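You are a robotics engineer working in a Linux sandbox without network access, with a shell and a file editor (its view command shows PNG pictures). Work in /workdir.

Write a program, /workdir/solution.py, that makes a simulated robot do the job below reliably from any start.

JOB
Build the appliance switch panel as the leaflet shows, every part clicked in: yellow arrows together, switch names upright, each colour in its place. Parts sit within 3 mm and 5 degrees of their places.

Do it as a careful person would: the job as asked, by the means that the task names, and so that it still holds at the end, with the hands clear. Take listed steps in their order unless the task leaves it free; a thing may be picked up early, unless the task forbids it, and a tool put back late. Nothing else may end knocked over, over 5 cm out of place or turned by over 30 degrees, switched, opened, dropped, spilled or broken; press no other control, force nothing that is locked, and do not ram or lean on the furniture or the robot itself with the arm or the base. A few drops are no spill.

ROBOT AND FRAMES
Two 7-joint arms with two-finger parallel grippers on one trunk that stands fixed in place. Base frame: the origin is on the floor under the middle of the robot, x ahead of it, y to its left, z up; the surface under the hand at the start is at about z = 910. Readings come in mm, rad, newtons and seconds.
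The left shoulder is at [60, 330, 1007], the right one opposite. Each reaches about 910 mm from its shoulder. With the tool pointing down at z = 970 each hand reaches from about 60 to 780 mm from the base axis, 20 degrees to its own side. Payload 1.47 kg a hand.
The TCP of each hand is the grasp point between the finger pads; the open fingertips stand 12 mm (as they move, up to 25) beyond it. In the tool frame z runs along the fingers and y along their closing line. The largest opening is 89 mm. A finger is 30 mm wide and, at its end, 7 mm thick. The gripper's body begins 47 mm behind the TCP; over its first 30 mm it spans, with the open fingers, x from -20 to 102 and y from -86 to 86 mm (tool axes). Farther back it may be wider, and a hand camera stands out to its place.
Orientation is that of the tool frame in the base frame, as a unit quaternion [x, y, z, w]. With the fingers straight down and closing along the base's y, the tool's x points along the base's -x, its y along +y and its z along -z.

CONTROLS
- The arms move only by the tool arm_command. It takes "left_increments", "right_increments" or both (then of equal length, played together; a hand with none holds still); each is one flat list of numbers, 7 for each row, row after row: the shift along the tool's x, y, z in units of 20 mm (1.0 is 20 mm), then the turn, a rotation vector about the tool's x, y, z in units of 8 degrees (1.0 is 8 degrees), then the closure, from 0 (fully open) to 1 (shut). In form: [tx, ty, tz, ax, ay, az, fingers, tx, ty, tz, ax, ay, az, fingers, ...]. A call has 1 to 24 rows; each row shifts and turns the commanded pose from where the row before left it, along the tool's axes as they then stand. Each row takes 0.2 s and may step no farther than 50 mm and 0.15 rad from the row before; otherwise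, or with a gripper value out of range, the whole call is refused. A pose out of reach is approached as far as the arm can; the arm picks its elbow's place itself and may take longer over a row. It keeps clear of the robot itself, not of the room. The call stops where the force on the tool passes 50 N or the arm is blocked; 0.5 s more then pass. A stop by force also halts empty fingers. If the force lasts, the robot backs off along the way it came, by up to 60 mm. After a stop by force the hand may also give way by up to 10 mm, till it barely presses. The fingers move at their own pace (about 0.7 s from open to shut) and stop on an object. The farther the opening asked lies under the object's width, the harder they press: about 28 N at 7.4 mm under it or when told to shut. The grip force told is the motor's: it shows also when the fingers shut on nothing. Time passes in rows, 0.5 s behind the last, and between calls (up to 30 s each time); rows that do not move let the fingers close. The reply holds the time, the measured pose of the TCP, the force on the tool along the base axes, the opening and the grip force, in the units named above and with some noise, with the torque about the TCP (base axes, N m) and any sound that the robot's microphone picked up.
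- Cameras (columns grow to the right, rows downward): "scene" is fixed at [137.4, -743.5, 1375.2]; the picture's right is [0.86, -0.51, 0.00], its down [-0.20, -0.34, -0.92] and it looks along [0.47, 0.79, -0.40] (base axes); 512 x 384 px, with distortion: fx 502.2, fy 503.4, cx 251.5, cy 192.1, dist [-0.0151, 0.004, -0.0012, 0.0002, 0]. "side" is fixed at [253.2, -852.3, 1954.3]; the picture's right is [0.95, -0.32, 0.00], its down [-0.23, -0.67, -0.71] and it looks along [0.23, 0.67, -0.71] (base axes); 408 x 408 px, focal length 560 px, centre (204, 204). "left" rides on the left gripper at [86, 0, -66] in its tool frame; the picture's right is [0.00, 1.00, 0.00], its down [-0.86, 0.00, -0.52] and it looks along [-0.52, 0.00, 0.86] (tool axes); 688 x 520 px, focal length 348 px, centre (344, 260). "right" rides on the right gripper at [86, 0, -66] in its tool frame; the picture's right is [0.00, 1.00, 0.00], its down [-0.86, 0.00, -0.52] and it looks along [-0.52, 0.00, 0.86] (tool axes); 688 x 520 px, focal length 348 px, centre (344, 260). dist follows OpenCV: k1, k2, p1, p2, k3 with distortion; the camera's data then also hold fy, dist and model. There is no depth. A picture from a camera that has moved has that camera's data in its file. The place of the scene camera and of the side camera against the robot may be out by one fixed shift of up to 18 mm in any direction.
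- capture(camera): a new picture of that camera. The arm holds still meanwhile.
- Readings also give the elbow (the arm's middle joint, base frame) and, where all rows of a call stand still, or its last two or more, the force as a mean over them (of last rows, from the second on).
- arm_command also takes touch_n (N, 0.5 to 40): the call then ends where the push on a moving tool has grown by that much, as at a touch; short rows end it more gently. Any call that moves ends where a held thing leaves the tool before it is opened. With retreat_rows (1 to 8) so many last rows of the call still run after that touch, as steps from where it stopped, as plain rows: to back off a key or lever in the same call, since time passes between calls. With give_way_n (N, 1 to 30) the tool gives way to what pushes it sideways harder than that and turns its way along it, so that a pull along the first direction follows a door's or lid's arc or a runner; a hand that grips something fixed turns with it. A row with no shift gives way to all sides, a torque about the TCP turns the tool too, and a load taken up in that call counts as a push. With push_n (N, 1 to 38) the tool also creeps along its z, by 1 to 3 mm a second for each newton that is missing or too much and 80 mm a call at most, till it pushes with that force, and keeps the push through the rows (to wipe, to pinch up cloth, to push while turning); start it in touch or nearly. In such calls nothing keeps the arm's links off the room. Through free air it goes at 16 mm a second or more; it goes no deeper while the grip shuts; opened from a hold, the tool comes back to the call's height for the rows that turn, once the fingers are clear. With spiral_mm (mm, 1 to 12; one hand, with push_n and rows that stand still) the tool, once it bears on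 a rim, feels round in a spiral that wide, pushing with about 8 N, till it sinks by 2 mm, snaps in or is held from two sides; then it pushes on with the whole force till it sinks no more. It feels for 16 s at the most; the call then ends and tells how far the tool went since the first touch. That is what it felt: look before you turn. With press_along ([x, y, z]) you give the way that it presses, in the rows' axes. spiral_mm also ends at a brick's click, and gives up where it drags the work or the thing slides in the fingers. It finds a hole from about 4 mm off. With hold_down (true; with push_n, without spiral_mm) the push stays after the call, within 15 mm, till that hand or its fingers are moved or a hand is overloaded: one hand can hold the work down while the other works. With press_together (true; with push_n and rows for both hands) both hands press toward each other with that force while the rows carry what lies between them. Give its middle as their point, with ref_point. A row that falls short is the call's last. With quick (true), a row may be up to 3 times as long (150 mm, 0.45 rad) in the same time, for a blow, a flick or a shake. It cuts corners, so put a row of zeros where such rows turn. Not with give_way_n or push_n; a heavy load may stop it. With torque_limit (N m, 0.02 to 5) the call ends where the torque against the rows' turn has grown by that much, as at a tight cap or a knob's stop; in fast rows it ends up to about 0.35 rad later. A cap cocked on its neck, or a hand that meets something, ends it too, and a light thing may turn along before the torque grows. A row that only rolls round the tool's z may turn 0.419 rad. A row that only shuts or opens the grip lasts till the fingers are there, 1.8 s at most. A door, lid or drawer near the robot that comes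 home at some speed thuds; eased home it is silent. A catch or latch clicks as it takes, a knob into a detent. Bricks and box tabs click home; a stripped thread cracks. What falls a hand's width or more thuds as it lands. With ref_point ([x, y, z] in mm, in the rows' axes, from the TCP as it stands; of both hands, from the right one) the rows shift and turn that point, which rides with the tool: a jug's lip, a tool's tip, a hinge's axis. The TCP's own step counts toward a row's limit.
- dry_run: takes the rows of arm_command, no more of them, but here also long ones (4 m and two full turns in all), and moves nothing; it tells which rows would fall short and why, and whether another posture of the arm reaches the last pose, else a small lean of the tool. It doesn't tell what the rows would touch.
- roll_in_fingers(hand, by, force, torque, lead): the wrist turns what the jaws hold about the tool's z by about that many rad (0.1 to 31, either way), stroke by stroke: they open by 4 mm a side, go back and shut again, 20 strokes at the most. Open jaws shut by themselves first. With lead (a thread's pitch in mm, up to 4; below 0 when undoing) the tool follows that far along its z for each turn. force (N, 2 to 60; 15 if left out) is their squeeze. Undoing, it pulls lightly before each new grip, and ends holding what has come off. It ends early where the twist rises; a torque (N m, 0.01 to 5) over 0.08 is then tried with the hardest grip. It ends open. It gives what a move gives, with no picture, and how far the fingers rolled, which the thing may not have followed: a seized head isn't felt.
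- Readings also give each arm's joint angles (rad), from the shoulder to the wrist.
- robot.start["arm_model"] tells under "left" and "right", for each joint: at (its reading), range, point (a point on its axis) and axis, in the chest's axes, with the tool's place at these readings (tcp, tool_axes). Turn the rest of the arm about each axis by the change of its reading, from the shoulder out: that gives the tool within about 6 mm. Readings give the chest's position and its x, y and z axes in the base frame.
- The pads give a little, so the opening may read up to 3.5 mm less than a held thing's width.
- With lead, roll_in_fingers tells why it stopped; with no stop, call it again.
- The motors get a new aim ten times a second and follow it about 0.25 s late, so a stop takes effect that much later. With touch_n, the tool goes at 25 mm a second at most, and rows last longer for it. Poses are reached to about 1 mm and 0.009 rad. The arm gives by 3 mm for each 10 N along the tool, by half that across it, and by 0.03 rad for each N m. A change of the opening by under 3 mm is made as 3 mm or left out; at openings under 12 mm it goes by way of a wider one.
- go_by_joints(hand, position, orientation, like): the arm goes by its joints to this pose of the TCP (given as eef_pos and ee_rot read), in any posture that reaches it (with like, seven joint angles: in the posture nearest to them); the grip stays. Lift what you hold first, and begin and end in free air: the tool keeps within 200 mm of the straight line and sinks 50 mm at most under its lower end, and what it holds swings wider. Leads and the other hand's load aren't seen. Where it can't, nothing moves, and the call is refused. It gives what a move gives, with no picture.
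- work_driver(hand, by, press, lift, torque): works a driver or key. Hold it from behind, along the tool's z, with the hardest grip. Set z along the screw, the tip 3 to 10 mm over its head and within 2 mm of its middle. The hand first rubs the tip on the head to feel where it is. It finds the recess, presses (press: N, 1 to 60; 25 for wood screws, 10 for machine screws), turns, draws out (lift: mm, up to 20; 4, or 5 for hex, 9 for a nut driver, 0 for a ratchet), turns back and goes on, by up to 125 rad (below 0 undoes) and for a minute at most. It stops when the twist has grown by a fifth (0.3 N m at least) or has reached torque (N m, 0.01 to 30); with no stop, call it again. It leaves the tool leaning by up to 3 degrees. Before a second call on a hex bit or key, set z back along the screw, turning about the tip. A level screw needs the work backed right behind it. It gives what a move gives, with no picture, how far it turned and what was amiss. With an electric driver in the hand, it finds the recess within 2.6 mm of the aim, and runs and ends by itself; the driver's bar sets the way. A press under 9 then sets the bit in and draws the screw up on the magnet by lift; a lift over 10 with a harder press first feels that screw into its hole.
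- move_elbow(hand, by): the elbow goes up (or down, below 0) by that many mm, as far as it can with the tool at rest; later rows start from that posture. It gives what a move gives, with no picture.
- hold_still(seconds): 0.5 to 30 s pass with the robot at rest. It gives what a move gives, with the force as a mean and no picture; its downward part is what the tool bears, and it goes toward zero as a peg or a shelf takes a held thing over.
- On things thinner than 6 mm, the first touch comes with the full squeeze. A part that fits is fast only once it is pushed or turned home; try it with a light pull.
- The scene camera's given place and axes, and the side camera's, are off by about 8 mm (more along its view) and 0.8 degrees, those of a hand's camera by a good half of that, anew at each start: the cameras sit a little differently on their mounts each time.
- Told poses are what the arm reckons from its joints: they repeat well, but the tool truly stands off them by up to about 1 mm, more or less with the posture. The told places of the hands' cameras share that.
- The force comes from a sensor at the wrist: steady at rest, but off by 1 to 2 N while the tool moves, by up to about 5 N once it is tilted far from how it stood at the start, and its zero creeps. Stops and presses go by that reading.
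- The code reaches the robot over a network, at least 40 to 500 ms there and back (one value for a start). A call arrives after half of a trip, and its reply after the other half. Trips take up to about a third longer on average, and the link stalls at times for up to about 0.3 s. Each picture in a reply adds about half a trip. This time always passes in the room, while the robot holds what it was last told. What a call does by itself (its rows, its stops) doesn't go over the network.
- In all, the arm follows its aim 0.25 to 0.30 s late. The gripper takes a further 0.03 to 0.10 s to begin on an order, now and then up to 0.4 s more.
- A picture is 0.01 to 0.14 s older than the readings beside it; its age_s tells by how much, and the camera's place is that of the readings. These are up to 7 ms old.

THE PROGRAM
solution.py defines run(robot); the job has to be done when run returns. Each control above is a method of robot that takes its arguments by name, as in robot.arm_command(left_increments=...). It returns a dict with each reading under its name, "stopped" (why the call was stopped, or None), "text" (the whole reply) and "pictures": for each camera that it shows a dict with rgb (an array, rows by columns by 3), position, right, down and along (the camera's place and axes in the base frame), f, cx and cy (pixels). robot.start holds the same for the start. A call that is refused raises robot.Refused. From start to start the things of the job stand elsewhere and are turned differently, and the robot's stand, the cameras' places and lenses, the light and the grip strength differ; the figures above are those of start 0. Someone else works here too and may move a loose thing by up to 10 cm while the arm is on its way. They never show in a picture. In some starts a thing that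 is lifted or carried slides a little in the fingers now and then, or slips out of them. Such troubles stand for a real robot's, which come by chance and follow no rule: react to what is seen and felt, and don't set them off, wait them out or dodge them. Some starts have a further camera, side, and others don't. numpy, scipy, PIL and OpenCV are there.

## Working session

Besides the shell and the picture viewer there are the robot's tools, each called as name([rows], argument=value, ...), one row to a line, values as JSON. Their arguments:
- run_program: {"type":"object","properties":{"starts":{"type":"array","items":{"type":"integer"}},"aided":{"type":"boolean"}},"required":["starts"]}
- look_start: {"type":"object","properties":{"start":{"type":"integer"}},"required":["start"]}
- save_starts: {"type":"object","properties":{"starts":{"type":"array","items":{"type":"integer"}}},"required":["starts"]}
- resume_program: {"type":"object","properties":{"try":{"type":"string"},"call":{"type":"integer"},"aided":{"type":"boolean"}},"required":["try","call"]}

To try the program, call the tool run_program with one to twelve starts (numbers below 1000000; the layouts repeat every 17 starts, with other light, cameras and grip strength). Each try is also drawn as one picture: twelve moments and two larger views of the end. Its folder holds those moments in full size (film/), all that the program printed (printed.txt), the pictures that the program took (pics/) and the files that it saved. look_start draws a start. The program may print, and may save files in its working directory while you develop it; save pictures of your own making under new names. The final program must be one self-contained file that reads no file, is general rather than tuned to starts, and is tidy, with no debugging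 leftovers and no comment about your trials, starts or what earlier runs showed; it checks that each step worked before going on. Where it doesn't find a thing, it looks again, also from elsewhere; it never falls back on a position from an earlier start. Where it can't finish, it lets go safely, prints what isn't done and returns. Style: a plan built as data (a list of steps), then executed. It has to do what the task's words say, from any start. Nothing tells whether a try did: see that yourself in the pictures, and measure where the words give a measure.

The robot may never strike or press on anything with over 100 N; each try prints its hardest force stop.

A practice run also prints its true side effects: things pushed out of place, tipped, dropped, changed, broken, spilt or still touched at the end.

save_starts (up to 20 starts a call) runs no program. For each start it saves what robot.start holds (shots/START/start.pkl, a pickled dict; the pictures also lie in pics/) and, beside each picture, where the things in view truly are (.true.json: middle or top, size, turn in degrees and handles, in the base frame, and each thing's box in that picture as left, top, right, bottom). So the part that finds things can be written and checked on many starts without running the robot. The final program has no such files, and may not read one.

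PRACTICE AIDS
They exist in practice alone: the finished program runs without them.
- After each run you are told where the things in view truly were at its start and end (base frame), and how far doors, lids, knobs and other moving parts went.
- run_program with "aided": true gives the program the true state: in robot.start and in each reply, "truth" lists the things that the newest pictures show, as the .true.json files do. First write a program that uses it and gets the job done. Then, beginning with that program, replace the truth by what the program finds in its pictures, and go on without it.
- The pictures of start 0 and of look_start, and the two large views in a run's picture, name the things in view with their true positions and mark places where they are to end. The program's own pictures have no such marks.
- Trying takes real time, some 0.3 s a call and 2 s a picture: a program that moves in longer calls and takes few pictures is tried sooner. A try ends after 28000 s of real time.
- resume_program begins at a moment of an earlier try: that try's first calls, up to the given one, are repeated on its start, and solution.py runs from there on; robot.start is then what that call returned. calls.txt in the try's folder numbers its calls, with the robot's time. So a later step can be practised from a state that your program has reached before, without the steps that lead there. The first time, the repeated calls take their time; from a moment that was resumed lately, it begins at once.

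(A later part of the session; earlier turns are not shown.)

```bash
cd /workdir; ls; cat mk.sh; wc -l src/*.py; cat fz.py
```

```text
__pycache__
cams8.pkl
col.pkl
dbg.py
e1.py
e10.py
e11.py
e2.py
e3.py
e4.py
e40.py
e41.py
e42.py
e43.py
e44.py
e45.py
e5.py
e6.py
e7.py
e8.py
e9.py
ed.py
fl.py
fz.py
fz1.txt
geo.py
geo2.py
h0.pkl
h1.pkl
k0.py
kin.py
kin_.py
lib0.py
lib1.py
lib2.py
m.py
mk.sh
mm.py
mont.py
pics
rl.py
rs1.py
rs2.py
rs3.py
rs_base.py
runs
seg.py
shots
solution.py
src
src_v1
src_v2
src_v3
src_v4
src_v5
src_v6
src_v7
st104.py
start0
t1.py
t10.py
t11.py
t12.py
t13.py
t14.py
t15.py
t16.py
t17.py
t2.py
t20.py
t21.py
t22.py
t23.py
t3.py
t30.py
t31.py
t32.py
t33.py
t34.py
t35.py
t36.py
t37.py
t38.py
t39.py
t4.py
t40.py
t41.py
t42.py
t43.py
t44.py
t45.py
t46.py
t47.py
t48.py
t5.py
t6.py
t7.py
t8.py
t9.py
tl.py
u.py
v
x1.py
z1.py
z2.py
#!/bin/sh
cd /workdir; cat src/p1.py src/p2.py src/p3.py src/p4.py > solution.py; [ "$1" = final ] || cat dbg.py >> solution.py; python3 -m py_compile solution.py; wc -l solution.py
  251 src/p1.py
  426 src/p2.py
  300 src/p3.py
  806 src/p4.py
 1783 total
# planner fuzz: random rest poses of the wanted part, other parts stood on the best places
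from t11 import *
import t11
def rest_pose(shape,kind,rng,place,switch):
    att={'flat':turn(Y,rng.choice([90,-90])),'end':turn(X,rng.choice([1,-1])*(96 if shape is MODULE else 99)),'down':turn(X,186 if switch else 180),'up':np.eye(4)}[kind]
    return shift(*place)@shift(z=1.5*(kind=='down' and switch))@turn(Z,rng.uniform(0,360))@resting(shape,att[None])[0]
def settle_pose(p,m):
    T=m.target
    if not m.grips.square: T=shift(*T[:2,3],carry(T,p.shape.corners)[:,2].min())@resting(p.shape,(turn(Z,heading(T@m.grip))@turn(Y,90))[None])[0] if abs(T[2,0])>.7 else T
    elif abs(T[2,1])>.9:
        mid=carry(T,p.shape.middle[None])[0]; low=carry(T,p.shape.corners)[:,2].min(); a=6 if p.shape is MODULE else 9
        T=max([pose(T[:3,:3])@turn(X,s*a) for s in(1,-1)],key=lambda A:A[2,2]); T=shift(*mid[:2],low)@resting(p.shape,T[None])[0]
    return T
BASE={}
def case(seed,travel=False):
    rng=np.random.default_rng(seed); s=seed%17; t0=time.time()
    if s not in BASE: b,sc,rig=load(s); BASE[s]=(b,[(t,t.pose,t.name) for t in sc.loose],dict(rig.readings),rig.arm)
    b,L,rd,arm=BASE[s]; sc,rig=b.scene,b.rig; rig.readings=dict(rd); rig.arm=arm; rig.load=None
    k=int(rng.choice([1,1,2,3,4,5,6,8,9,10])); step=PLAN[k]; sh=BOX
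    for st in PLAN[:k]: sh=joined(sh,st.shape,np.array(st.seat))
    sc.panel.shape=sh; sc.loose=[]
    for shape in (PLATE,MODULE,CARRIER):
        c=[Thing(shape,p,n,True) for t,p,n in L if t.shape is shape]; rng.shuffle(c); sc.loose+=c[:sum(st.shape is shape for st in PLAN[k:])]
    part=[t for t in sc.loose if t.shape is step.shape][0]; sc.inspect=lambda p:0
    for o in sc.loose:
        if o is not part and o.shape is step.shape and rng.random()<0.4:
            pl,c=sc.free_places(o); o.pose=pl[c.argmin()]@resting(o.shape,STANDING)[0]
    kind=rng.choice(['flat','end','down','up','layout'])
    while kind!='layout':
        xy=np.array([rng.uniform(260,780),rng.uniform(sc.fixtures[0].pose[1,3]-510,760)]); loc=carry(inverse(sc.fixtures[0].pose),np.r_[xy,TABLE][None])[0]
        part.pose=rest_pose(part.shape,kind,rng,(*xy,TABLE+9*bool((np.abs(loc[:2])<(360,135)).all())),'switch' in step.name)
        if gaps((shift(z=.5)@part.pose)[None],part.shape.blocks,sc.things(part)).min()>0.2: break
    o='%d L%d %s %s@%d,%d:'%(seed,s,step.name,kind,*part.middle[:2]); n=0
    try:
        for n in range(1,11):
            p,m,h=b.next_move(part,step); T=m.target
            tl=lambda T:'%.0f'%(np.degrees(np.arccos(min(1,-T[2,2])))*np.sign(T[2,0]+1e-6))
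            sort=[g is m.grips for g in SIDE_GRIPS.get(p.shape,[])]
            o+=' %s%s%s%s(%s>%s c%.1f)'%('' if p is part else 'NEIGH',m.arm.name[0],'H' if h else 'U' if T[2,2]>.9 else 'E' if abs(T[2,1])>.9 else 'L',sort.index(True) or '' if any(sort) else 'ROUGH' if not h else '',tl(p.pose@m.grip),tl(T@m.grip),m.cost)+('' if h else '@%d,%d'%tuple(T[:2,3]))
            if travel:
                rig.use(m.arm,sc.things()); rig.fingers(m.grips.opening); rig.travel(shift(z=45)@p.pose@m.grip,sc.things())
                rig.fingers(m.grips.width); rig.load=Thing(p.shape,inverse(m.grip))
                rig.travel(shift(z=FITS[p.shape].clear+HOVER if h else 45)@T@m.grip,sc.things(p)); rig.load=None
            if h: break
            p.pose=settle_pose(p,m)
        else: o+=' !!!LOOP'
    except Setback as e: o+=' !!!'+str(e)
    print('n%d t%.0f'%(n,time.time()-t0),o,flush=True)
if __name__=='__main__':
    for seed in (range(int(sys.argv[2]),int(sys.argv[3])) if sys.argv[1][0]=='r' else map(int,sys.argv[2:])): case(seed,'t' in sys.argv[1])
```

```bash
cd /workdir; cat src/p3.py
```

```text
# ------------------------------------------------------------------------------------- reaching

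JOINT_RANGES = np.array([(-3.054, 3.054), (-2.024, 2.059), (-3.054, 3.054), (-0.052, 3.159),
                         (-3.054, 3.054), (0.15, 2.75), (-3.054, 3.054)]).T
UPPER_ARM, FOREARM, HAND = np.array([(52.5, 0, 293), (-77.5, 0, 342.5), (-76, 0, 246.8)])
WIDE_OPEN = 89.0
SWIVELS = np.radians([10, -15, 35, 60])
DOWNWARD = turn(Y, 180)
LENS = pose([(0, -0.857, -0.5153), (1, 0, 0), (0, -0.5153, 0.857)], (85.6, 0, -65.5))   # in the tool's frame


def angle_about(axis, start, end):
    return np.arctan2(dot(np.cross(start, end), axis), dot(start, end))


class Arm:
    """The geometry of one arm."""

    def __init__(self, name, side):
        self.name, self.side = name, side
        self.shoulder = np.array([60.0, 330 * side, 1007])
        self.signs = np.array([-side, 1, -side, 1, -side, 1, -side])
        self.rest = shift(280, 480 * side, 1230) @ turn(Z, 150 * side) @ DOWNWARD

    def links(self, angles):
        """The poses of the forearm and of the wrist, both at the wrist's centre, and of the tool."""
        a = [pose(rotation(angle[..., None] * axis))
             for angle, axis in zip(np.moveaxis(angles * self.signs, -1, 0), (Z, Y, Z, Y, Z, Y, Z))]
        forearm = shift(*self.shoulder) @ a[0] @ a[1] @ a[2] @ shift(*UPPER_ARM) @ a[3] @ shift(*FOREARM)
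        wrist = forearm @ a[4] @ a[5]
        return forearm, wrist, wrist @ shift(*HAND) @ a[6] @ turn(Z, 180)

    def postures(self, tools):
        """Joint angles for each pose of the tool, and how strained they are: infinite if out of reach."""
        place, along, closing = (tools[:, None, :3, column] for column in (3, 2, 1))
        upper, lower = length(UPPER_ARM), length(FOREARM)
        upper_bend, lower_bend = np.arctan2(UPPER_ARM[0], UPPER_ARM[2]), np.arctan2(-FOREARM[0], FOREARM[2])
        swivel = -self.side * SWIVELS[:, None]
        aim = wrist = place - HAND[2] * along
        for _ in range(10):
            wrist = 0.3 * wrist + 0.7 * aim
            span, out = length(wrist - self.shoulder)[..., None], unit(wrist - self.shoulder)
            level = unit(np.cross(Z, out))
            raised = np.cos(swivel) * np.cross(out, level) - np.sin(swivel) * level
            cosine = np.clip((upper ** 2 + span ** 2 - lower ** 2) / (2 * upper * span), -1, 1)
            elbow = cosine * out + np.sqrt(1 - cosine ** 2) * raised
            axis4, onward = np.cross(raised, out), unit(wrist - self.shoulder - upper * elbow)
            axis5 = np.cos(lower_bend) * onward + np.sin(lower_bend) * np.cross(axis4, onward)
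            axis6 = unit(np.cross(axis5, along))
            aim = place - HAND[2] * along - HAND[0] * np.cross(axis6, along)
        axis3 = np.cos(upper_bend) * elbow - np.sin(upper_bend) * np.cross(axis4, elbow)
        axis2 = unit(np.cross(Z, axis3))
        axis2 *= np.where(dot(axis2, level + axis4) < 0, -1, 1)[..., None]
        axes = (Y, Z, axis2, axis3, axis4, axis5, axis6, along, -closing)
        angles = self.signs * np.stack([angle_about(axes[i + 1], axes[i], axes[i + 2]) for i in range(7)], -1)
        room = np.minimum(angles - JOINT_RANGES[0], JOINT_RANGES[1] - angles).min(-1)
        span = span[..., 0]
        strain = (0.3 * np.abs(SWIVELS - SWIVELS[0]) + 2 * np.maximum(0.45 - room, 0)
                  + np.maximum(span - 605, 0) ** 2 / 500 + np.maximum(330 - span, 0) / 100
                  + np.maximum(225 - wrist[..., 0], 0) / 50)
        strain[(room < 0.1) | (span > 641) | (span < 240) | (wrist[..., 0] < 190) | (length(aim - wrist) > 1)] = np.inf
        best = np.arange(len(tools)), strain.argmin(1)
        return angles[best], strain[best]


ARMS = Arm("left", 1), Arm("right", -1)
FOREARM_BLOCKS = np.array([block(58, 70, (-300, 50))])
WRIST_BLOCKS = np.array([block((-122, 52), 66, (-52, 90))])
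TABLE_TOP = Thing(Shape([block(2000, 2000, (-200, 0))]), shift(z=TABLE))


def gripper_blocks(opening, closed=None):
    """The fingers with the way that they close, their linkage, the body and the camera, with a margin."""
    linkage = np.interp(opening, (0, 38, 89), (55, 70, 86))
    body = np.array([block(20, linkage, (-80, -30)), block(27, 52, (-75, -47)), block(37, 60, (-165, -75)),
                     block((20, 113), 15, (-110, -64)), block((-58, -36), 17, (-115, -78))])
    fingers = finger_blocks(opening) + [(-0.5, -1.2, 0), (0.5, 1.2, 0)]
    if closed:
        tips = finger_blocks(closed)[:2]
        fingers[:2] = np.stack([np.minimum(fingers[:2, 0], tips[:, 0]), np.maximum(fingers[:2, 1], tips[:, 1])], 1)
    return np.concatenate([fingers, body + [[-3], [3]]])


def gaps(poses, blocks, things, most=30):
    """How far the blocks, at each of the poses, keep from each block of the things."""
    solid_poses = np.concatenate([thing.pose @ pose(place=thing.shape.blocks.mean(1)) for thing in things])
    solid_halves = np.concatenate([thing.shape.blocks[:, 1] - thing.shape.blocks.mean(1) for thing in things])
    halves, back = blocks[:, 1] - blocks.mean(1), inverse(solid_poses)
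    centres = carry(back, carry(poses, blocks.mean(1)).reshape(-1, 3)).reshape(len(back), len(poses), len(blocks), 3)
    rough = length(np.maximum(np.abs(centres) - solid_halves[:, None, None], 0)) - length(halves)
    solid, at, piece = np.nonzero(rough < most)
    edges = np.swapaxes(back[solid, :3, :3] @ poses[at, :3, :3], 1, 2)
    crossed = unit(np.cross(edges[:, None], np.eye(3)[:, None])).reshape(-1, 9, 3)
    axes = np.concatenate([np.broadcast_to(np.eye(3), edges.shape), edges, crossed], 1)
    apart = (np.abs(axes @ centres[solid, at, piece, :, None]) - np.abs(axes) @ solid_halves[solid, :, None]
             - np.abs(axes @ np.swapaxes(edges, 1, 2)) @ halves[piece, :, None]).max((1, 2))
    result = np.full((len(poses), len(back)), float(most))
    np.minimum.at(result, (at, solid), apart)
    return result


def crowding(tools, gripper, things, least=1.0):
    """A cost for how near the gripper's blocks come to the things: infinite where they would touch."""
    room = gaps(tools, gripper, things, least + 11) - least
    return np.where(room.min(1) < 0, np.inf, 0.7 * (np.exp(-np.maximum(room, 0) / 2.5) * (room < 11)).sum(1))


def arm_gap(arm, angles, things):
    forearm, wrist, _ = arm.links(angles)
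    return np.minimum(gaps(forearm, FOREARM_BLOCKS, things).min(1), gaps(wrist, WRIST_BLOCKS, things).min(1))


def effort(arm, tools, lift, things):
    """A cost for the arm's reaching each pose of the tool, and the pose so much above it."""
    angles, low = arm.postures(tools)
    low[arm_gap(arm, angles, things) < 8] = np.inf
    return np.maximum(low, arm.postures(shift(z=lift) @ tools)[1])


DETOURS = (50, 0), (110, 0), (190, 0), (60, 40), (110, 70), (180, 150), (60, -40), (130, -80)   # up, back


def with_twins(postures):
    """The postures, and those that give the same shape of the arm with the shoulder turned half round."""
    twins = postures * (1, -1, 1, 1, 1, 1, 1) - np.pi * np.sign(postures) * (1, 0, 1, 0, 0, 0, 0)
    handy = (np.abs(twins[:, :3]) < JOINT_RANGES[1, :3] - 0.45).all(1) & (postures[:, 0] * postures[:, 2] < 0)
    return np.r_[postures, twins[handy]]


def joint_route(arm, start, goal, opening, things, load, care):
    """Postures from one to another, between which the joints can go evenly without touching anything.

    The tool stays over the table, and keeps the farther from things the greater the care, from 0 to 1.
    The load is a thing whose pose is given in the tool's frame, or None. It keeps the farther from the
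    table's edge the higher it is, since what falls rolls on.
    """
    def inland(places):
        return places[:, 0] - 1.5 * care * (load is not None) * (places[:, 2] - TABLE)

    def room(angles):
        tools = arm.links(angles)[2]
        least = np.minimum(gaps(tools, gripper_blocks(opening), things).min(1), arm_gap(arm, angles, things))
        return least if load is None else np.minimum(least, gaps(tools @ load.pose, load.shape.blocks, things).min(1))

    ends = arm.links(np.array([start, goal]))[2]
    end_room = room(np.array([start, goal]))
    end_room, nearest = np.minimum(0.7 * care * end_room, end_room), min(200, inland(ends[:, :3, 3]).min() - 25)

    def free(first, last):
        angles = np.linspace(first, last, 6 + int(np.abs(first - last).max() / 0.04))[1:-1]
        places = arm.links(angles)[2][:, :3, 3]
        wanted = np.minimum((end_room + 0.15 * care * length(places[:, None] - ends[:, :3, 3])).min(1), 24 * care)
        return inland(places).min() > nearest and np.abs(places[:, 1]).max() < 780 and (room(angles) >= wanted).all()

    vias = [shift(*(up * Z + back * unit(arm.shoulder - end[:3, 3]) * (1, 1, 0))) @ end
            for end in ends for up, back in DETOURS]
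    angles, strain = arm.postures(np.array(vias))
    raised = [(swing, 0, 0.4 - swing, 1.3, 0, 1.8, (start[6] + goal[6]) / 2) for swing in (-1.4, 0, 1.4)]
    goals = with_twins(goal[None])
    nodes = np.r_[[start], goals, with_twins(angles[np.isfinite(strain)]), raised]
    travel = length((nodes[:, None] - nodes) * (1, 1, 1, 1, 0.5, 0.5, 0.2)) + 0.2
    to_go = travel[:, 1:1 + len(goals)].min(1)
    queue, reached = [(0, 0, [0])], set()
    while queue:
        _, gone, route = heappop(queue)
        if route[-1] not in reached and (len(route) == 1 or free(*nodes[route[-2:]])):
            if 0 < route[-1] <= len(goals):
                return list(nodes[route])
            reached.add(route[-1])
            for node, way in enumerate(travel[route[-1]]):
                heappush(queue, (gone + way + to_go[node], gone + way, route + [node]))
    return None


def viewpoints(point, distance, things):
    """Poses of the tool from which the camera has a clear look at a point, and their sight lines."""
    slants = np.concatenate([np.eye(4)[None], chain(turn(Z, np.arange(0, 360, 30)), turn(Y, [25, 45]))])
    lenses = chain(shift(*point), slants, DOWNWARD, turn(Z, np.arange(0, 360, 30)), turn(X, -6), shift(z=-distance))
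    tools = lenses @ inverse(LENS)
    good = (tools[:, 2, 2] < -0.55) & np.isfinite(crowding(tools, gripper_blocks(WIDE_OPEN), things, 18))
    around = point + grid((-14, 14), (-14, 14), (6,))
    for thing in things:
        back = inverse(thing.pose)
        good &= blocked(carry(back, around), carry(back, lenses[:, None, :3, 3]), thing.shape.blocks).sum(1) < 2
    return tools[good], unit(lenses[good, :3, 3] - point)


# ------------------------------------------------------------------------------------- gripping

@dataclass
class Grips:
    """Ways to grip a thing across one width, as poses of the tool in the thing's frame."""
    poses: np.ndarray
    costs: np.ndarray
    width: float
    opening: float   # of the fingers as they come
    square: bool = True   # whether the jaws meet the thing's faces squarely, and so do not turn it

    @property
    def gripper(self):
        return gripper_blocks(self.opening, self.width)


def pad_on(face, tips):
    """For poses of the fingertips, the share of a face's points that the pads cover."""
    points = carry(inverse(tips), face)
    return ((np.abs(points[..., 0]) < 14.5) & (points[..., 2] < -0.3) & (points[..., 2] > -30)).mean(1)


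def side_grips(blocks, spare, across=np.eye(4), aside=0, least=50):
    """Grips on blocks from all round, closing along the y of across, the pads covering at least so many mm2.

    Those cost least that would still hold well after the thing slid toward the fingertips.
    """
    points = carry(inverse(across), corners(blocks)).reshape(-1, 3)
    (low, high), sizes = (points.min(0), points.max(0)), np.ptp(points, axis=0)
    face = grid(np.linspace(low[0], high[0], 12), (0,), np.linspace(low[2], high[2], 12))
    tips = chain(shift(*(low + high) / 2), turn(Y, np.arange(0, 360, 7.5)), turn(Z, [0, 180]),
                 pose(place=grid(np.arange(-12, 13, 6), (0,), np.arange(-2, 15, 2))))
    covered, after_slide = (pad_on(face, tips @ shift(z=-slide)) * sizes[0] * sizes[2] for slide in (0, 6))
    firm = covered > least
    poses = across @ shift(y=aside) @ tips[firm] @ shift(z=-fingertip(sizes[1]))
    return Grips(poses, 25 / covered[firm] + 45 / (after_slide[firm] + 30), sizes[1], sizes[1] + spare)


def rough_grips(part):
    """Grips with level jaws at any angle to a part's faces, for where there is no room for a square one."""
    for yaw in range(0, 180, 15):
        grips = side_grips(part.shape.blocks, 9, inverse(part.pose) @ shift(*part.middle) @ turn(Z, yaw), least=110)
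        yield replace(grips, costs=grips.costs + grips.width / 20, square=False)


def top_grips(width, depths, spare, limit=-np.inf):
    """Grips from the front with which a part can go home, the fingers reaching so deep at most.

    Behind the part's front the fingers stay beyond a limit in x, so as not to land on its neighbour.
    """
    poses, costs = [], []
    for (rank, depth), lean, flip in product(enumerate(depths), np.arange(-24, 25, 6), (0, 180)):
        slope = np.tan(np.radians(abs(lean)))
        corner = min(15, depth / max(3 * slope, 1e-6)) * np.sign(lean)
        tips = shift(corner, 0, -depth) @ turn(Y, 180 + lean) @ shift(x=15 * np.sign(lean))
        pad = carry(tips, grid(np.arange(-15, 16), (0,), np.arange(-15, 1)))
        aside = max(limit - pad[pad[:, 2] < 0.5, 0].min(), 0)
        poses.append(shift(x=aside) @ tips @ turn(Z, flip) @ shift(z=-fingertip(width)))
        costs.append(abs(lean) / 14 + 1.5 * rank)
    return Grips(np.array(poses), np.array(costs), width, width + spare)


def small_part_grips(shape):
    """The square grips on a small part, the best sorts first: on its head's ends, on its sides, on front and back."""
    head = shape.blocks[:1]
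    return [side_grips(head, 14), side_grips(shape.blocks, 14, turn(Z, 90)), side_grips(head, 11, aside=3),
            side_grips(head, 11, aside=-3), side_grips(shape.blocks, 16, turn(X, 90))]


HOME_GRIPS = {FRAME: top_grips(32.6, (15, 10, 3.8), 14), PLATE: top_grips(26.2, (8.5, 4.5), 16),
              MODULE: top_grips(38, (9,), 12, -10.5), CARRIER: top_grips(26, (7.5,), 12)}
SIDE_GRIPS = {MODULE: small_part_grips(MODULE), CARRIER: small_part_grips(CARRIER)}
PICK_LIFT = 45


@dataclass
class Move:
    """One carrying of a part by one arm with one grip."""
    arm: Arm
    grips: Grips
    grip: np.ndarray
    target: np.ndarray
    cost: float


def moves(start, targets, grips, things, lift=PICK_LIFT, target_costs=0, rest=None):
    """The moves that take a part from its pose to one of the targets, the easiest first.

    Where the targets are places to set it down, rest is its pose there if the ground is the plane z = 0.
    """
    picks, homing = start @ grips.poses, rest is None
    costs = grips.costs + np.maximum(0.75 + picks[:, 2, 2], 0)
    if not homing:
        places = shift(z=TABLE) @ rest @ grips.poses
        costs = costs + np.maximum(0.75 + places[:, 2, 2], 0) + np.where(places[:, 2, 2] > -0.3, np.inf, 0)
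        costs[costs < np.inf] += crowding(places[costs < np.inf], grips.gripper, [TABLE_TOP], 2)
    costs[picks[:, 2, 2] > -0.4] = np.inf
    costs[costs < np.inf] += crowding(picks[costs < np.inf], grips.gripper, things)
    order = np.argsort(costs)[:np.isfinite(costs).sum()]
    kept = order[np.unique(np.round(grips.poses[order, :3, :3], 2) + 0, axis=0, return_index=True)[1]]
    found = []
    for arm in ARMS if len(kept) else ():
        to_pick = costs[kept] + effort(arm, picks[kept], PICK_LIFT, things)
        for i in np.argsort(to_pick)[:min(np.isfinite(to_pick).sum(), 18 if homing else 8)]:
            tools = targets @ grips.poses[kept[i]]
            totals = to_pick[i] + target_costs + effort(arm, tools, lift, things)
            if not homing:
                totals += crowding(tools, grips.gripper, things, 2)
            found += [Move(arm, grips, grips.poses[kept[i]], target, total)
                      for target, total in zip(targets, totals) if total < np.inf]
    return sorted(found, key=lambda move: move.cost)
```

```bash
cd /workdir; sed -n 1,420p src/p4.py
```

```text
# ------------------------------------------------------------------------------------ the robot

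class Setback(Exception):
    """Something is not as expected, so that the table has to be looked over again."""


class Slip(Setback):
    """The part has left the fingers."""


class Refusal(Setback):
    """The robot has refused a call."""


class Rig:
    """The robot, of which one arm works while the other rests."""

    def __init__(self, robot):
        self.robot, self.readings, self.arm = robot, robot.start, ARMS[1]
        self.cameras = {arm: Camera() for arm in ARMS}
        self.asked = {arm: WIDE_OPEN for arm in ARMS}
        self.load = None   # what the fingers hold, with its pose in the tool's frame
        self.clicked = False

    def read(self, name):
        return np.array(self.readings[f"{self.arm.name}_{name}"], float)

    @property
    def tool(self):
        return pose(Rotation.from_quat(self.read("ee_rot")).as_matrix(), self.read("eef_pos"))

    @property
    def held(self):
        """The load as a thing in the room."""
        return Thing(self.load.shape, self.tool @ self.load.pose)

    def call(self, control, **arguments):
        """Runs one control of the robot, listens for a click and notices when the load is lost."""
        try:
            reply = getattr(self.robot, control)(**arguments)
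        except self.robot.Refused as refusal:
            raise Refusal(f"{control} was refused: {refusal}") from None
        self.clicked |= any(line.startswith("heard") and "snap" in line for line in reply["text"].splitlines())
        self.readings = {**self.readings, **reply}
        if self.load and self.read("opening") < 5:
            self.load = None
            raise Slip("the part slipped out of the fingers")
        return reply

    def rows(self, steps, **guards):
        """Runs steps given in the tool's axes, in mm and rad; tells whether they all ran."""
        closure = np.full((len(steps), 1), 1 - self.asked[self.arm] / WIDE_OPEN)
        rows = np.c_[steps / np.repeat([20, np.radians(8)], 3), closure].ravel().tolist()
        return not self.call("arm_command", **{self.arm.name + "_increments": rows}, **guards)["stopped"]

    def line(self, target, step=20, **guards):
        """Goes straight to a pose in rows of about so many mm; tells whether nothing stopped it."""
        gap = difference(target, self.tool)
        count = int(np.clip(max(length(gap[:3]) / step, length(gap[3:]) / 0.1) + 1, 1, 24))
        way = nudged(self.tool, gap * np.linspace(0, 1, count + 1)[:, None])
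        return self.rows(np.array([difference(at, np.eye(4)) for at in inverse(way[:-1]) @ way[1:]]), **guards)

    def settle(self, target, within, tries=3):
        """Goes to a pose nearby; small corrections are halved, since the arm overshoots them."""
        for _ in range(tries):
            gap = difference(target, self.tool)
            miss = max(length(gap[:3]), 60 * length(gap[3:]))
            if miss > within:
                self.line(target if miss > 2.5 else nudged(self.tool, 0.55 * gap), 10)

    def feel(self, target, force, within):
        """Goes toward a pose until something is touched; tells whether it got close to the pose."""
        for _ in range(2):
            if self.line(target, 2.5, touch_n=force) or length(target[:3, 3] - self.tool[:3, 3]) < within:
                return True
        return False

    def rise(self, height):
        self.line(shift(z=height) @ self.tool, 15)

    def push(self, force, way, count, sideways=0.0, **guards):
        """Presses along a direction for so many rows, each of which may also step sideways."""
        axes = self.tool[:3, :3]
        steps = np.c_[np.broadcast_to(sideways, (count, 3)) @ axes, np.zeros((count, 3))]
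        return self.rows(steps, push_n=force, press_along=(way @ axes).tolist(), **guards)

    def push_home(self, way):
        """Presses ever harder until it clicks, giving way to the force that this builds up sideways."""
        for force in (8, 13, 18, 22, 26, 30, 34, 38, 38):
            felt = self.read("force")
            if not self.push(force, way, 5, (felt - dot(felt, way) * way) / 25) or self.clicked:
                return
        self.line(pose(place=2.5 * way) @ self.tool, 0.5)

    def ease(self, way):
        """Takes the force off after a push."""
        for _ in range(3):
            self.push(1, way, 5)
            if abs(dot(self.read("force"), way)) < 5:
                break

    def fingers(self, opening):
        if opening != self.asked[self.arm]:
            self.asked[self.arm] = opening
            self.load = None if opening else self.load
            self.rows(np.zeros((2, 6)))

    def travel(self, target, things):
        """Goes by the joints to a pose in free air, on a way that keeps clear of the things."""
        goal, strain = self.arm.postures(target[None])
        start, opening = self.read("joint angles"), float(self.read("opening"))
        for care in (1, 0.3) if np.isfinite(strain[0]) else ():
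            route = joint_route(self.arm, start, goal[0], opening, things, self.load, care)
            if route:
                if not all(self.swing(*leg) for leg in zip(route, route[1:])):
                    raise Setback("the arm was stopped on its way")
                return
        raise Setback("there is no free way for the arm")

    def swing(self, start, end, longest=1.0):
        """Goes evenly from one posture to another, in pieces that the robot accepts; tells whether it arrived."""
        way = np.linspace(start, end, 2 + int(np.abs((end - start) * (1, 1, 1, 1, 1, 1, 0.65)).max() / longest))
        for first, last in zip(way, way[1:]):
            at = self.arm.links(last)[2]
            try:
                arrived = not self.call("go_by_joints", hand=self.arm.name, position=at[:3, 3].tolist(),
                                        orientation=Rotation.from_matrix(at[:3, :3]).as_quat().tolist(),
                                        like=last.tolist())["stopped"]
            except Refusal:
                arrived = self.swing(first, last, longest / 3) if longest > 0.2 else self.line(at)
            if not arrived:
                return False
        return True

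    def turning(self, tools):
        """How far the tool has to turn to get to each pose, from 0 to 4 for a half turn."""
        return 3 - np.einsum("nij,ij->n", tools[:, :3, :3], self.tool[:3, :3])

    def easiest(self, tools, costs=0):
        """Which of some poses the arm reaches best. Trying for one out of reach would overstretch the elbow."""
        costs = costs + self.arm.postures(tools)[1]
        if np.isinf(costs.min()):
            raise Setback("the place is out of the arm's reach")
        return costs.argmin()

    def use(self, arm, things):
        """Makes an arm the working one, once the other has gone to its rest."""
        if arm is not self.arm:
            self.travel(self.arm.rest, things)
            self.arm = arm

    def look(self):
        picture = self.call("capture", camera=self.arm.name)["pictures"][self.arm.name]
        return View(picture, self.cameras[self.arm], self.tool, float(self.read("opening")))


# ------------------------------------------------------------------------------------ the table

# Where the left camera surveys from: its place, and the hand's turn and tilt. The right one mirrors it.
SURVEY = [(420, 200, 1210, 180, 31), (440, 530, 1190, 180, 31), (620, 600, 1190, 180, 31),
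          (560, 450, 1190, 180, 31), (730, 420, 1190, 180, 31), (730, 230, 1190, 180, 31),
          (730, 40, 1190, 180, 31), (560, 40, 1190, 180, 31), (560, 230, 1190, 180, 31),
          (540, 290, 1170, 270, 8), (540, 100, 1170, 90, 8), (520, 150, 1220, 10, -22)]
NEAR_SURVEY = [(490, 100, 1180, 180, 3), (490, 350, 1180, 180, 3)]   # in addition, once parts may have rolled
UNEXPLORED = Thing(Shape([block((330, 900), 700, (0, 120)), block((800, 1100), 700, (0, 280))]), shift(z=TABLE))
USUAL_HEIGHTS = {FRAME: TABLE + 28, PLATE: TABLE + 33}
BOARD_PLACES = {FRAME: (-210, -40), PLATE: (215, -40)}
STANDING, LYING = np.eye(4)[None], np.concatenate([turn(Y, [90, -90]), turn(X, [90, -90])])
PIN = np.array([block(1, 1, (5, 6))])


def heading(at):
    return np.degrees(np.arctan2(at[1, 0], at[0, 0]))


def level(at, height):
    return shift(*at[:2, 3], height) @ turn(Z, heading(at))


def level_spots(board):
    """Places on the parts board and on the table around it that are away from its edge and its rails."""
    spots = grid(np.arange(-560, 421, 35), np.arange(-260, 221, 30), (0,))
    beyond = (np.abs(spots[:, :2]) - BOARD.blocks[0, 1, :2]).max(1)
    spots = carry(board.pose, spots + np.outer(beyond > 0, Z) * BOARD.blocks[0, 0, 2])
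    return spots[(np.abs(beyond) > 30) & (gaps(pose(place=spots), PIN, [board], 50)[:, 1:].min(1) > 35)]


class Scene:
    """What is known about the things on the table."""

    def __init__(self, rig, undone):
        self.rig = rig
        self.undone = undone   # the steps whose parts are still loose
        self.panel = None   # the box with all that is clicked into it
        self.fixtures, self.loose = [], []
        self.spots = []   # level places where nothing unknown lies

    def things(self, but=None):
        if self.panel is None:
            return [TABLE_TOP, UNEXPLORED]
        return [TABLE_TOP, *self.fixtures, *self.cover(but)]

    def cover(self, but=None):
        """The things that may hide another one."""
        return [thing for thing in (self.panel, *self.loose) if thing is not but]

    def seat(self, step):
        return self.panel.pose @ shift(*step.seat)

    def on_panel(self, part):
        return length(part.middle[:2] - self.panel.pose[:2, 3]) < 100 and part.middle[2] > TABLE + 70

    def survey(self, again):
        """Looks the table over and finds the panel and the loose parts."""
        rig, views, stations = self.rig, [], NEAR_SURVEY * again + SURVEY
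        aside = shift(*RANDOM.uniform(-25, 5, 2) * again)
        for arm in sorted(ARMS, key=lambda arm: arm is not rig.arm):
            rig.use(arm, self.things())
            rig.fingers(WIDE_OPEN)
            for x, y, z, yaw, tilt in stations:
                lens = aside @ shift(x, y * arm.side, z) @ turn(Z, yaw * arm.side) @ turn(Y, tilt) @ DOWNWARD
                rig.travel(lens @ shift(*-LENS[:3, 3]), self.things())
                views.append(rig.look())
            learn_wood(rig.cameras[arm], views[-len(SURVEY):])
        wanted = [step.shape for step in self.undone]
        self.interpret(views, wanted)
        missing = wanted.count(wanted[0]) - sum(part.shape is wanted[0] for part in self.loose)
        if again and missing and wanted[0] in SIDE_GRIPS:
            self.search(self.undone[0])

    def interpret(self, views, wanted):
        """Finds the panel, the fixtures, the parts of the wanted shapes and the bare places in the pictures."""
        panel, sheets = self.find_panel_and_sheets(views, [shape for shape in (FRAME, PLATE) if shape in wanted])
        if not self.fixtures:
            self.fixtures = [self.find_board(views, sheets, panel), self.find_leaflet(views, panel)]
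        known, middle = [panel, self.fixtures[1], *sheets], self.fixtures[0].pose[1, 3]
        area = (190, 860), (middle - 570, 800)
        for shape in (MODULE, CARRIER):
            last_seen = [part.middle for part in self.loose if part.shape is shape]
            known += find_parts(shape, wanted.count(shape), views, known, area, last_seen)
        self.panel, self.loose = panel, known[2:]
        for part in self.loose[len(sheets):]:
            self.read_name(part, views)
        spots = level_spots(self.fixtures[0])
        around = spots[:, None] + grid((-20, 0, 20), (-20, 0, 20), (0,))
        unknown = foreignness(views, known, around.reshape(-1, 3)).reshape(len(spots), -1).mean(1)
        self.spots = spots[unknown < np.where(spots[:, 2] > TABLE + 5, 0.1, -0.2)]

    def find_panel_and_sheets(self, views, shapes):
        """Finds the large things; the first time, that also shows how the cameras sit on their mounts."""
        overhead = [view for view in views if view.told[2, 2] < -0.98 and view.told[0, 3] < 650]
        if self.panel is None:
            panel = find_large(BOX, overhead, shift(z=TABLE + 94), np.arange(0, 90, 6))
            face_arrow(panel, views, [0, 90, 180, 270])
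        else:
            area = [(place - 120, place + 120) for place in self.panel.pose[:2, 3]]
            stance = pose(self.panel.pose[:3, :3], (0, 0, self.panel.pose[2, 3]))
            panel = find_large(self.panel.shape, overhead, stance, np.arange(-30, 31, 5), area, 6)
            panel.sure = self.panel.sure
        sheets = [find_large(shape, overhead, shift(z=USUAL_HEIGHTS[shape]), np.arange(0, 180, 6)) for shape in shapes]
        for sheet in sheets:
            sheet.pose = level(sheet.pose, USUAL_HEIGHTS[sheet.shape])
        beliefs = [stiffness(5, 3)] + [stiffness((5, 5, 0.5), (0.2, 0.2, 3))] * len(sheets)
        align([panel, *sheets], views, beliefs, (14, 12, 10, 8, 6, 4, 3, 3),
              cameras=list(self.rig.cameras.values()) if self.panel is None else [])
        View.map.cache_clear()
        for sheet in sheets:
            for height in (TABLE + 24, TABLE + 12, TABLE + 40, panel.pose[2, 3] + 10, panel.pose[2, 3] + 21):
                if agreement(sheet, views) < 0.7:
                    trial = find_large(sheet.shape, overhead, shift(z=height), np.arange(0, 180, 6), leans=6)
                    align([trial], views, [stiffness(8, 8)], (8, 6, 4, 3, 3), [panel])
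                    sheet.pose = max(sheet, trial, key=lambda one: agreement(one, views)).pose
            sheet.name = "grid frame" if sheet.shape is FRAME else "face plate"
        sheets = [sheet for sheet in sheets if agreement(sheet, views) > 0.55]
        align([panel], views, [stiffness(5, 3)], (8, 6, 4, 3, 3), sheets)
        if agreement(panel, views, sheets) < 0.6:
            raise Setback("the box is not seen clearly")
        return panel, sheets

    @staticmethod
    def find_board(views, sheets, panel):
        """The parts board, starting from the frame and the plate that lie on its rails."""
        if not sheets:
            raise Setback("the parts board is not seen")
        trials = []
        for sheet in sheets:
            at = level(sheet.pose, TABLE + 9) @ turn(Z, 180 * (sheet.pose[0, 1] < 0))
            trials.append(Thing(BOARD, at @ shift(*np.negative(BOARD_PLACES[sheet.shape]))))
            align(trials[-1:], views, [stiffness((1, 1, 0.1), (0.01, 0.01, 0.3))], (4, 3), [panel, *sheets])
        return max(trials, key=lambda trial: agreement(trial, views, [panel, *sheets], 2))

    @staticmethod
    def find_leaflet(views, panel):
        facing = [view for view in views if view.told[0, 3] > 650 or view.told[0, 2] > 0.3]
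        leaflet = find_large(LEAFLET, facing, shift(z=TABLE) @ turn(X, 63.3), np.arange(-110, -69, 2),
                             ((700, 950), (-300, 300)), 6)
        align([leaflet], facing, [stiffness((10, 10, 0.5), (0.5, 0.5, 3))], (12, 8, 5, 3), [panel])
        return leaflet

    def search(self, step):
        """Looks for a small part that has fallen onto the panel or the plate, or has been left in its opening."""
        plates = [(part, (0, -24)) for part in self.loose if part.shape is PLATE]
        for under, heights in [(self.panel, (0, 11)), *plates]:
            middle, views = under.pose[:3, 3], under.views
            while len(views) < 3:
                self.look_at(under, middle, 220)
            seats = [self.seat(step) @ shift(x, 0, 1) for x in range(0, 26 - step.seat[0], 5) if under is self.panel]
            trials = [Thing(step.shape, at) for at in seats]
            for trial in trials:
                align([trial], views, [stiffness(2, 2)], (4, 3, 2), [under])
            trials.append(find_small(step.shape, views, near(middle, 78, middle[2] + np.array(heights)), [under])[0])
            scores = [credit(trial, views, [under]) for trial in trials]
            if max(scores) > 0.75:
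                self.loose.append(trials[np.argmax(scores)])
                return

    def read_name(self, part, views):
        """Reads from the pictures which part it is and which way round; tells whether they show it well."""
        if part.shape is FRAME:
            return face_arrow(part, views, [0, 180], [self.panel])
        if part.shape is CARRIER:
            clear = read_colour(part, views, self.cover(part))
            name_carriers([one for one in self.loose if one.redness],
                          [step.name for step in self.undone if step.shape is CARRIER])
            return clear
        return part.shape is PLATE or read_face(part, views, self.cover(part))

    def look_at(self, thing, point, distance):
        """Takes a close picture of a thing: of its front if that is still unread, and from a new side."""
        rig = self.rig
        for farther in (1, 1.3, 1.6):
            tools, sights = viewpoints(point, distance * farther, self.things(thing))
            costs = crowding(tools, gripper_blocks(WIDE_OPEN), [thing], 18) + RANDOM.uniform(0, 0.1, len(tools))
            facing = np.minimum(sights @ thing.pose[:3, 2], 0.8)
            costs += 0.6 * (1 - sights[:, 2]) + 1.5 * (not thing.sure) * (1 - facing)
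            for view in thing.views:
                costs += 6 * np.maximum(sights @ unit(view.pose[:3, 3] - point) - 0.65, 0)
            costs = np.array([costs + effort(arm, tools, 30, self.things())
                              + (0.08 * rig.turning(tools) if arm is rig.arm else 0.45) for arm in ARMS])
            if np.isfinite(costs).any():
                arm, best = np.unravel_index(costs.argmin(), costs.shape)
                rig.use(ARMS[arm], self.things())
                rig.travel(tools[best], self.things())
                rig.fingers(WIDE_OPEN)
                thing.views.append(rig.look())
                return
        raise Setback("there is no place to look from")

    def inspect(self, part):
        """Measures where a part lies, and reads its name, in close pictures from two sides."""
        small, cover = part.shape in SIDE_GRIPS, self.cover(part)
        while len(part.views) < 2:
            self.look_at(part, part.middle + 20 * Z * self.on_panel(part), 165 if small else 230)
        align([part], part.views, [stiffness(2, 4) if small else stiffness(2, 1)], (6, 4, 3, 2), cover)
        if part.shape is PLATE and self.on_panel(part):
            align([part, self.panel], part.views, [stiffness(2, 1)] * 2, (8, 6, 4, 3, 2))
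        if small:
            lowest = carry(part.pose, part.shape.corners)[:, 2].min()
            places = near(part.middle, 12) if lowest < TABLE + 20 else near(part.middle, 12, (lowest,))
            found = find_small(part.shape, part.views, places, cover)[0]
            if credit(found, part.views, cover) > credit(part, part.views, cover) + 0.04:
                part.sure &= dot(found.pose[:3, 2], part.pose[:3, 2]) > 0.9
                part.pose = found.pose @ turn(Z, 180 * (dot(found.pose[:3, 1], part.pose[:3, 1]) < 0))
        if agreement(part, part.views, cover) < 0.6:
            raise Setback(f"the {part.name or 'part'} is not where it was")
        part.sure |= self.read_name(part, part.views)
        while not part.sure and part.pose[2, 2] > 0.8 and len(part.views) < 4:
            self.look_at(part, part.middle, 165 if small else 230)
            part.sure = self.read_name(part, part.views)

    def inspect_box(self):
        """Measures the empty box and reads its arrow in close pictures."""
        box, cover = self.panel, self.cover(self.panel)
        while len(box.views) < 2 or not box.sure:
            if len(box.views) > 4:
                raise Setback("the box's arrow is not seen")
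            self.look_at(box, box.pose[:3, 3], 210)
            align([box], box.views, [stiffness(2, 1)], (6, 4, 3, 2), cover)
            box.sure = box.sure or face_arrow(box, box.views, [0, 90, 180, 270], cover)
        if agreement(box, box.views, cover) < 0.6:
            raise Setback("the box is not where it was")

    def track_panel(self, view, held):
        """Follows the panel, which gives a little as parts are pressed into it."""
        steps = np.arange(-12, 13, 3)
        guesses = chain(self.panel.pose, pose(place=grid(steps, steps, (0,))), turn(Z, np.arange(-6, 7, 2)))
        if refit(self.panel, guesses, view, stiffness((1, 1, 0.3), (0.15, 0.15, 0.5)), [held]) < 0.6:
            raise Setback("the panel is not where it was")

    def free_places(self, but=None):
        """Places on both sides of the panel, each in many turns, where a part can be set down; and their costs."""
        room = gaps(pose(place=self.spots), PIN, [self.fixtures[1], *self.cover(but)], 150).min(1)
        away = self.spots - self.panel.pose[:3, 3]
        chosen = []
        for side in (1, -1):
            costs = (np.maximum(100 - room, 0) / 70 + length(away) / 600
                     + np.maximum(480 - self.spots[:, 0], 0) / 100 + np.maximum(self.spots[:, 0] - 600, 0) / 200)
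            costs[(room < 45) | (side * away[:, 1] < 0)] = np.inf
            for _ in range(4):
                if np.isfinite(costs).any():
                    chosen.append((self.spots[costs.argmin()], costs.min()))
                    costs[length(self.spots - chosen[-1][0]) < 100] = np.inf
        if not chosen:
            raise Setback("there is no free place on the table")
        spots, costs = map(np.array, zip(*chosen))
        places = chain(pose(place=spots), turn(Z, np.arange(0, 360, 20)))
        return places, np.repeat(costs, len(places) // len(spots)) + RANDOM.uniform(0, 0.05, len(places))

    def table_moves(self, part, at, attitudes, sorts, places, costs):
        """The moves that bring a part from a pose to one of the places, with the first sort of grip that can."""
        for grips in sorts:
            found = [move for rest in resting(part.shape, attitudes)
                     for move in moves(at, places @ rest, grips, self.things(part), target_costs=costs, rest=rest)]
            if found:
                return sorted(found, key=lambda move: move.cost)
        return []

    def move_away(self, part):
```

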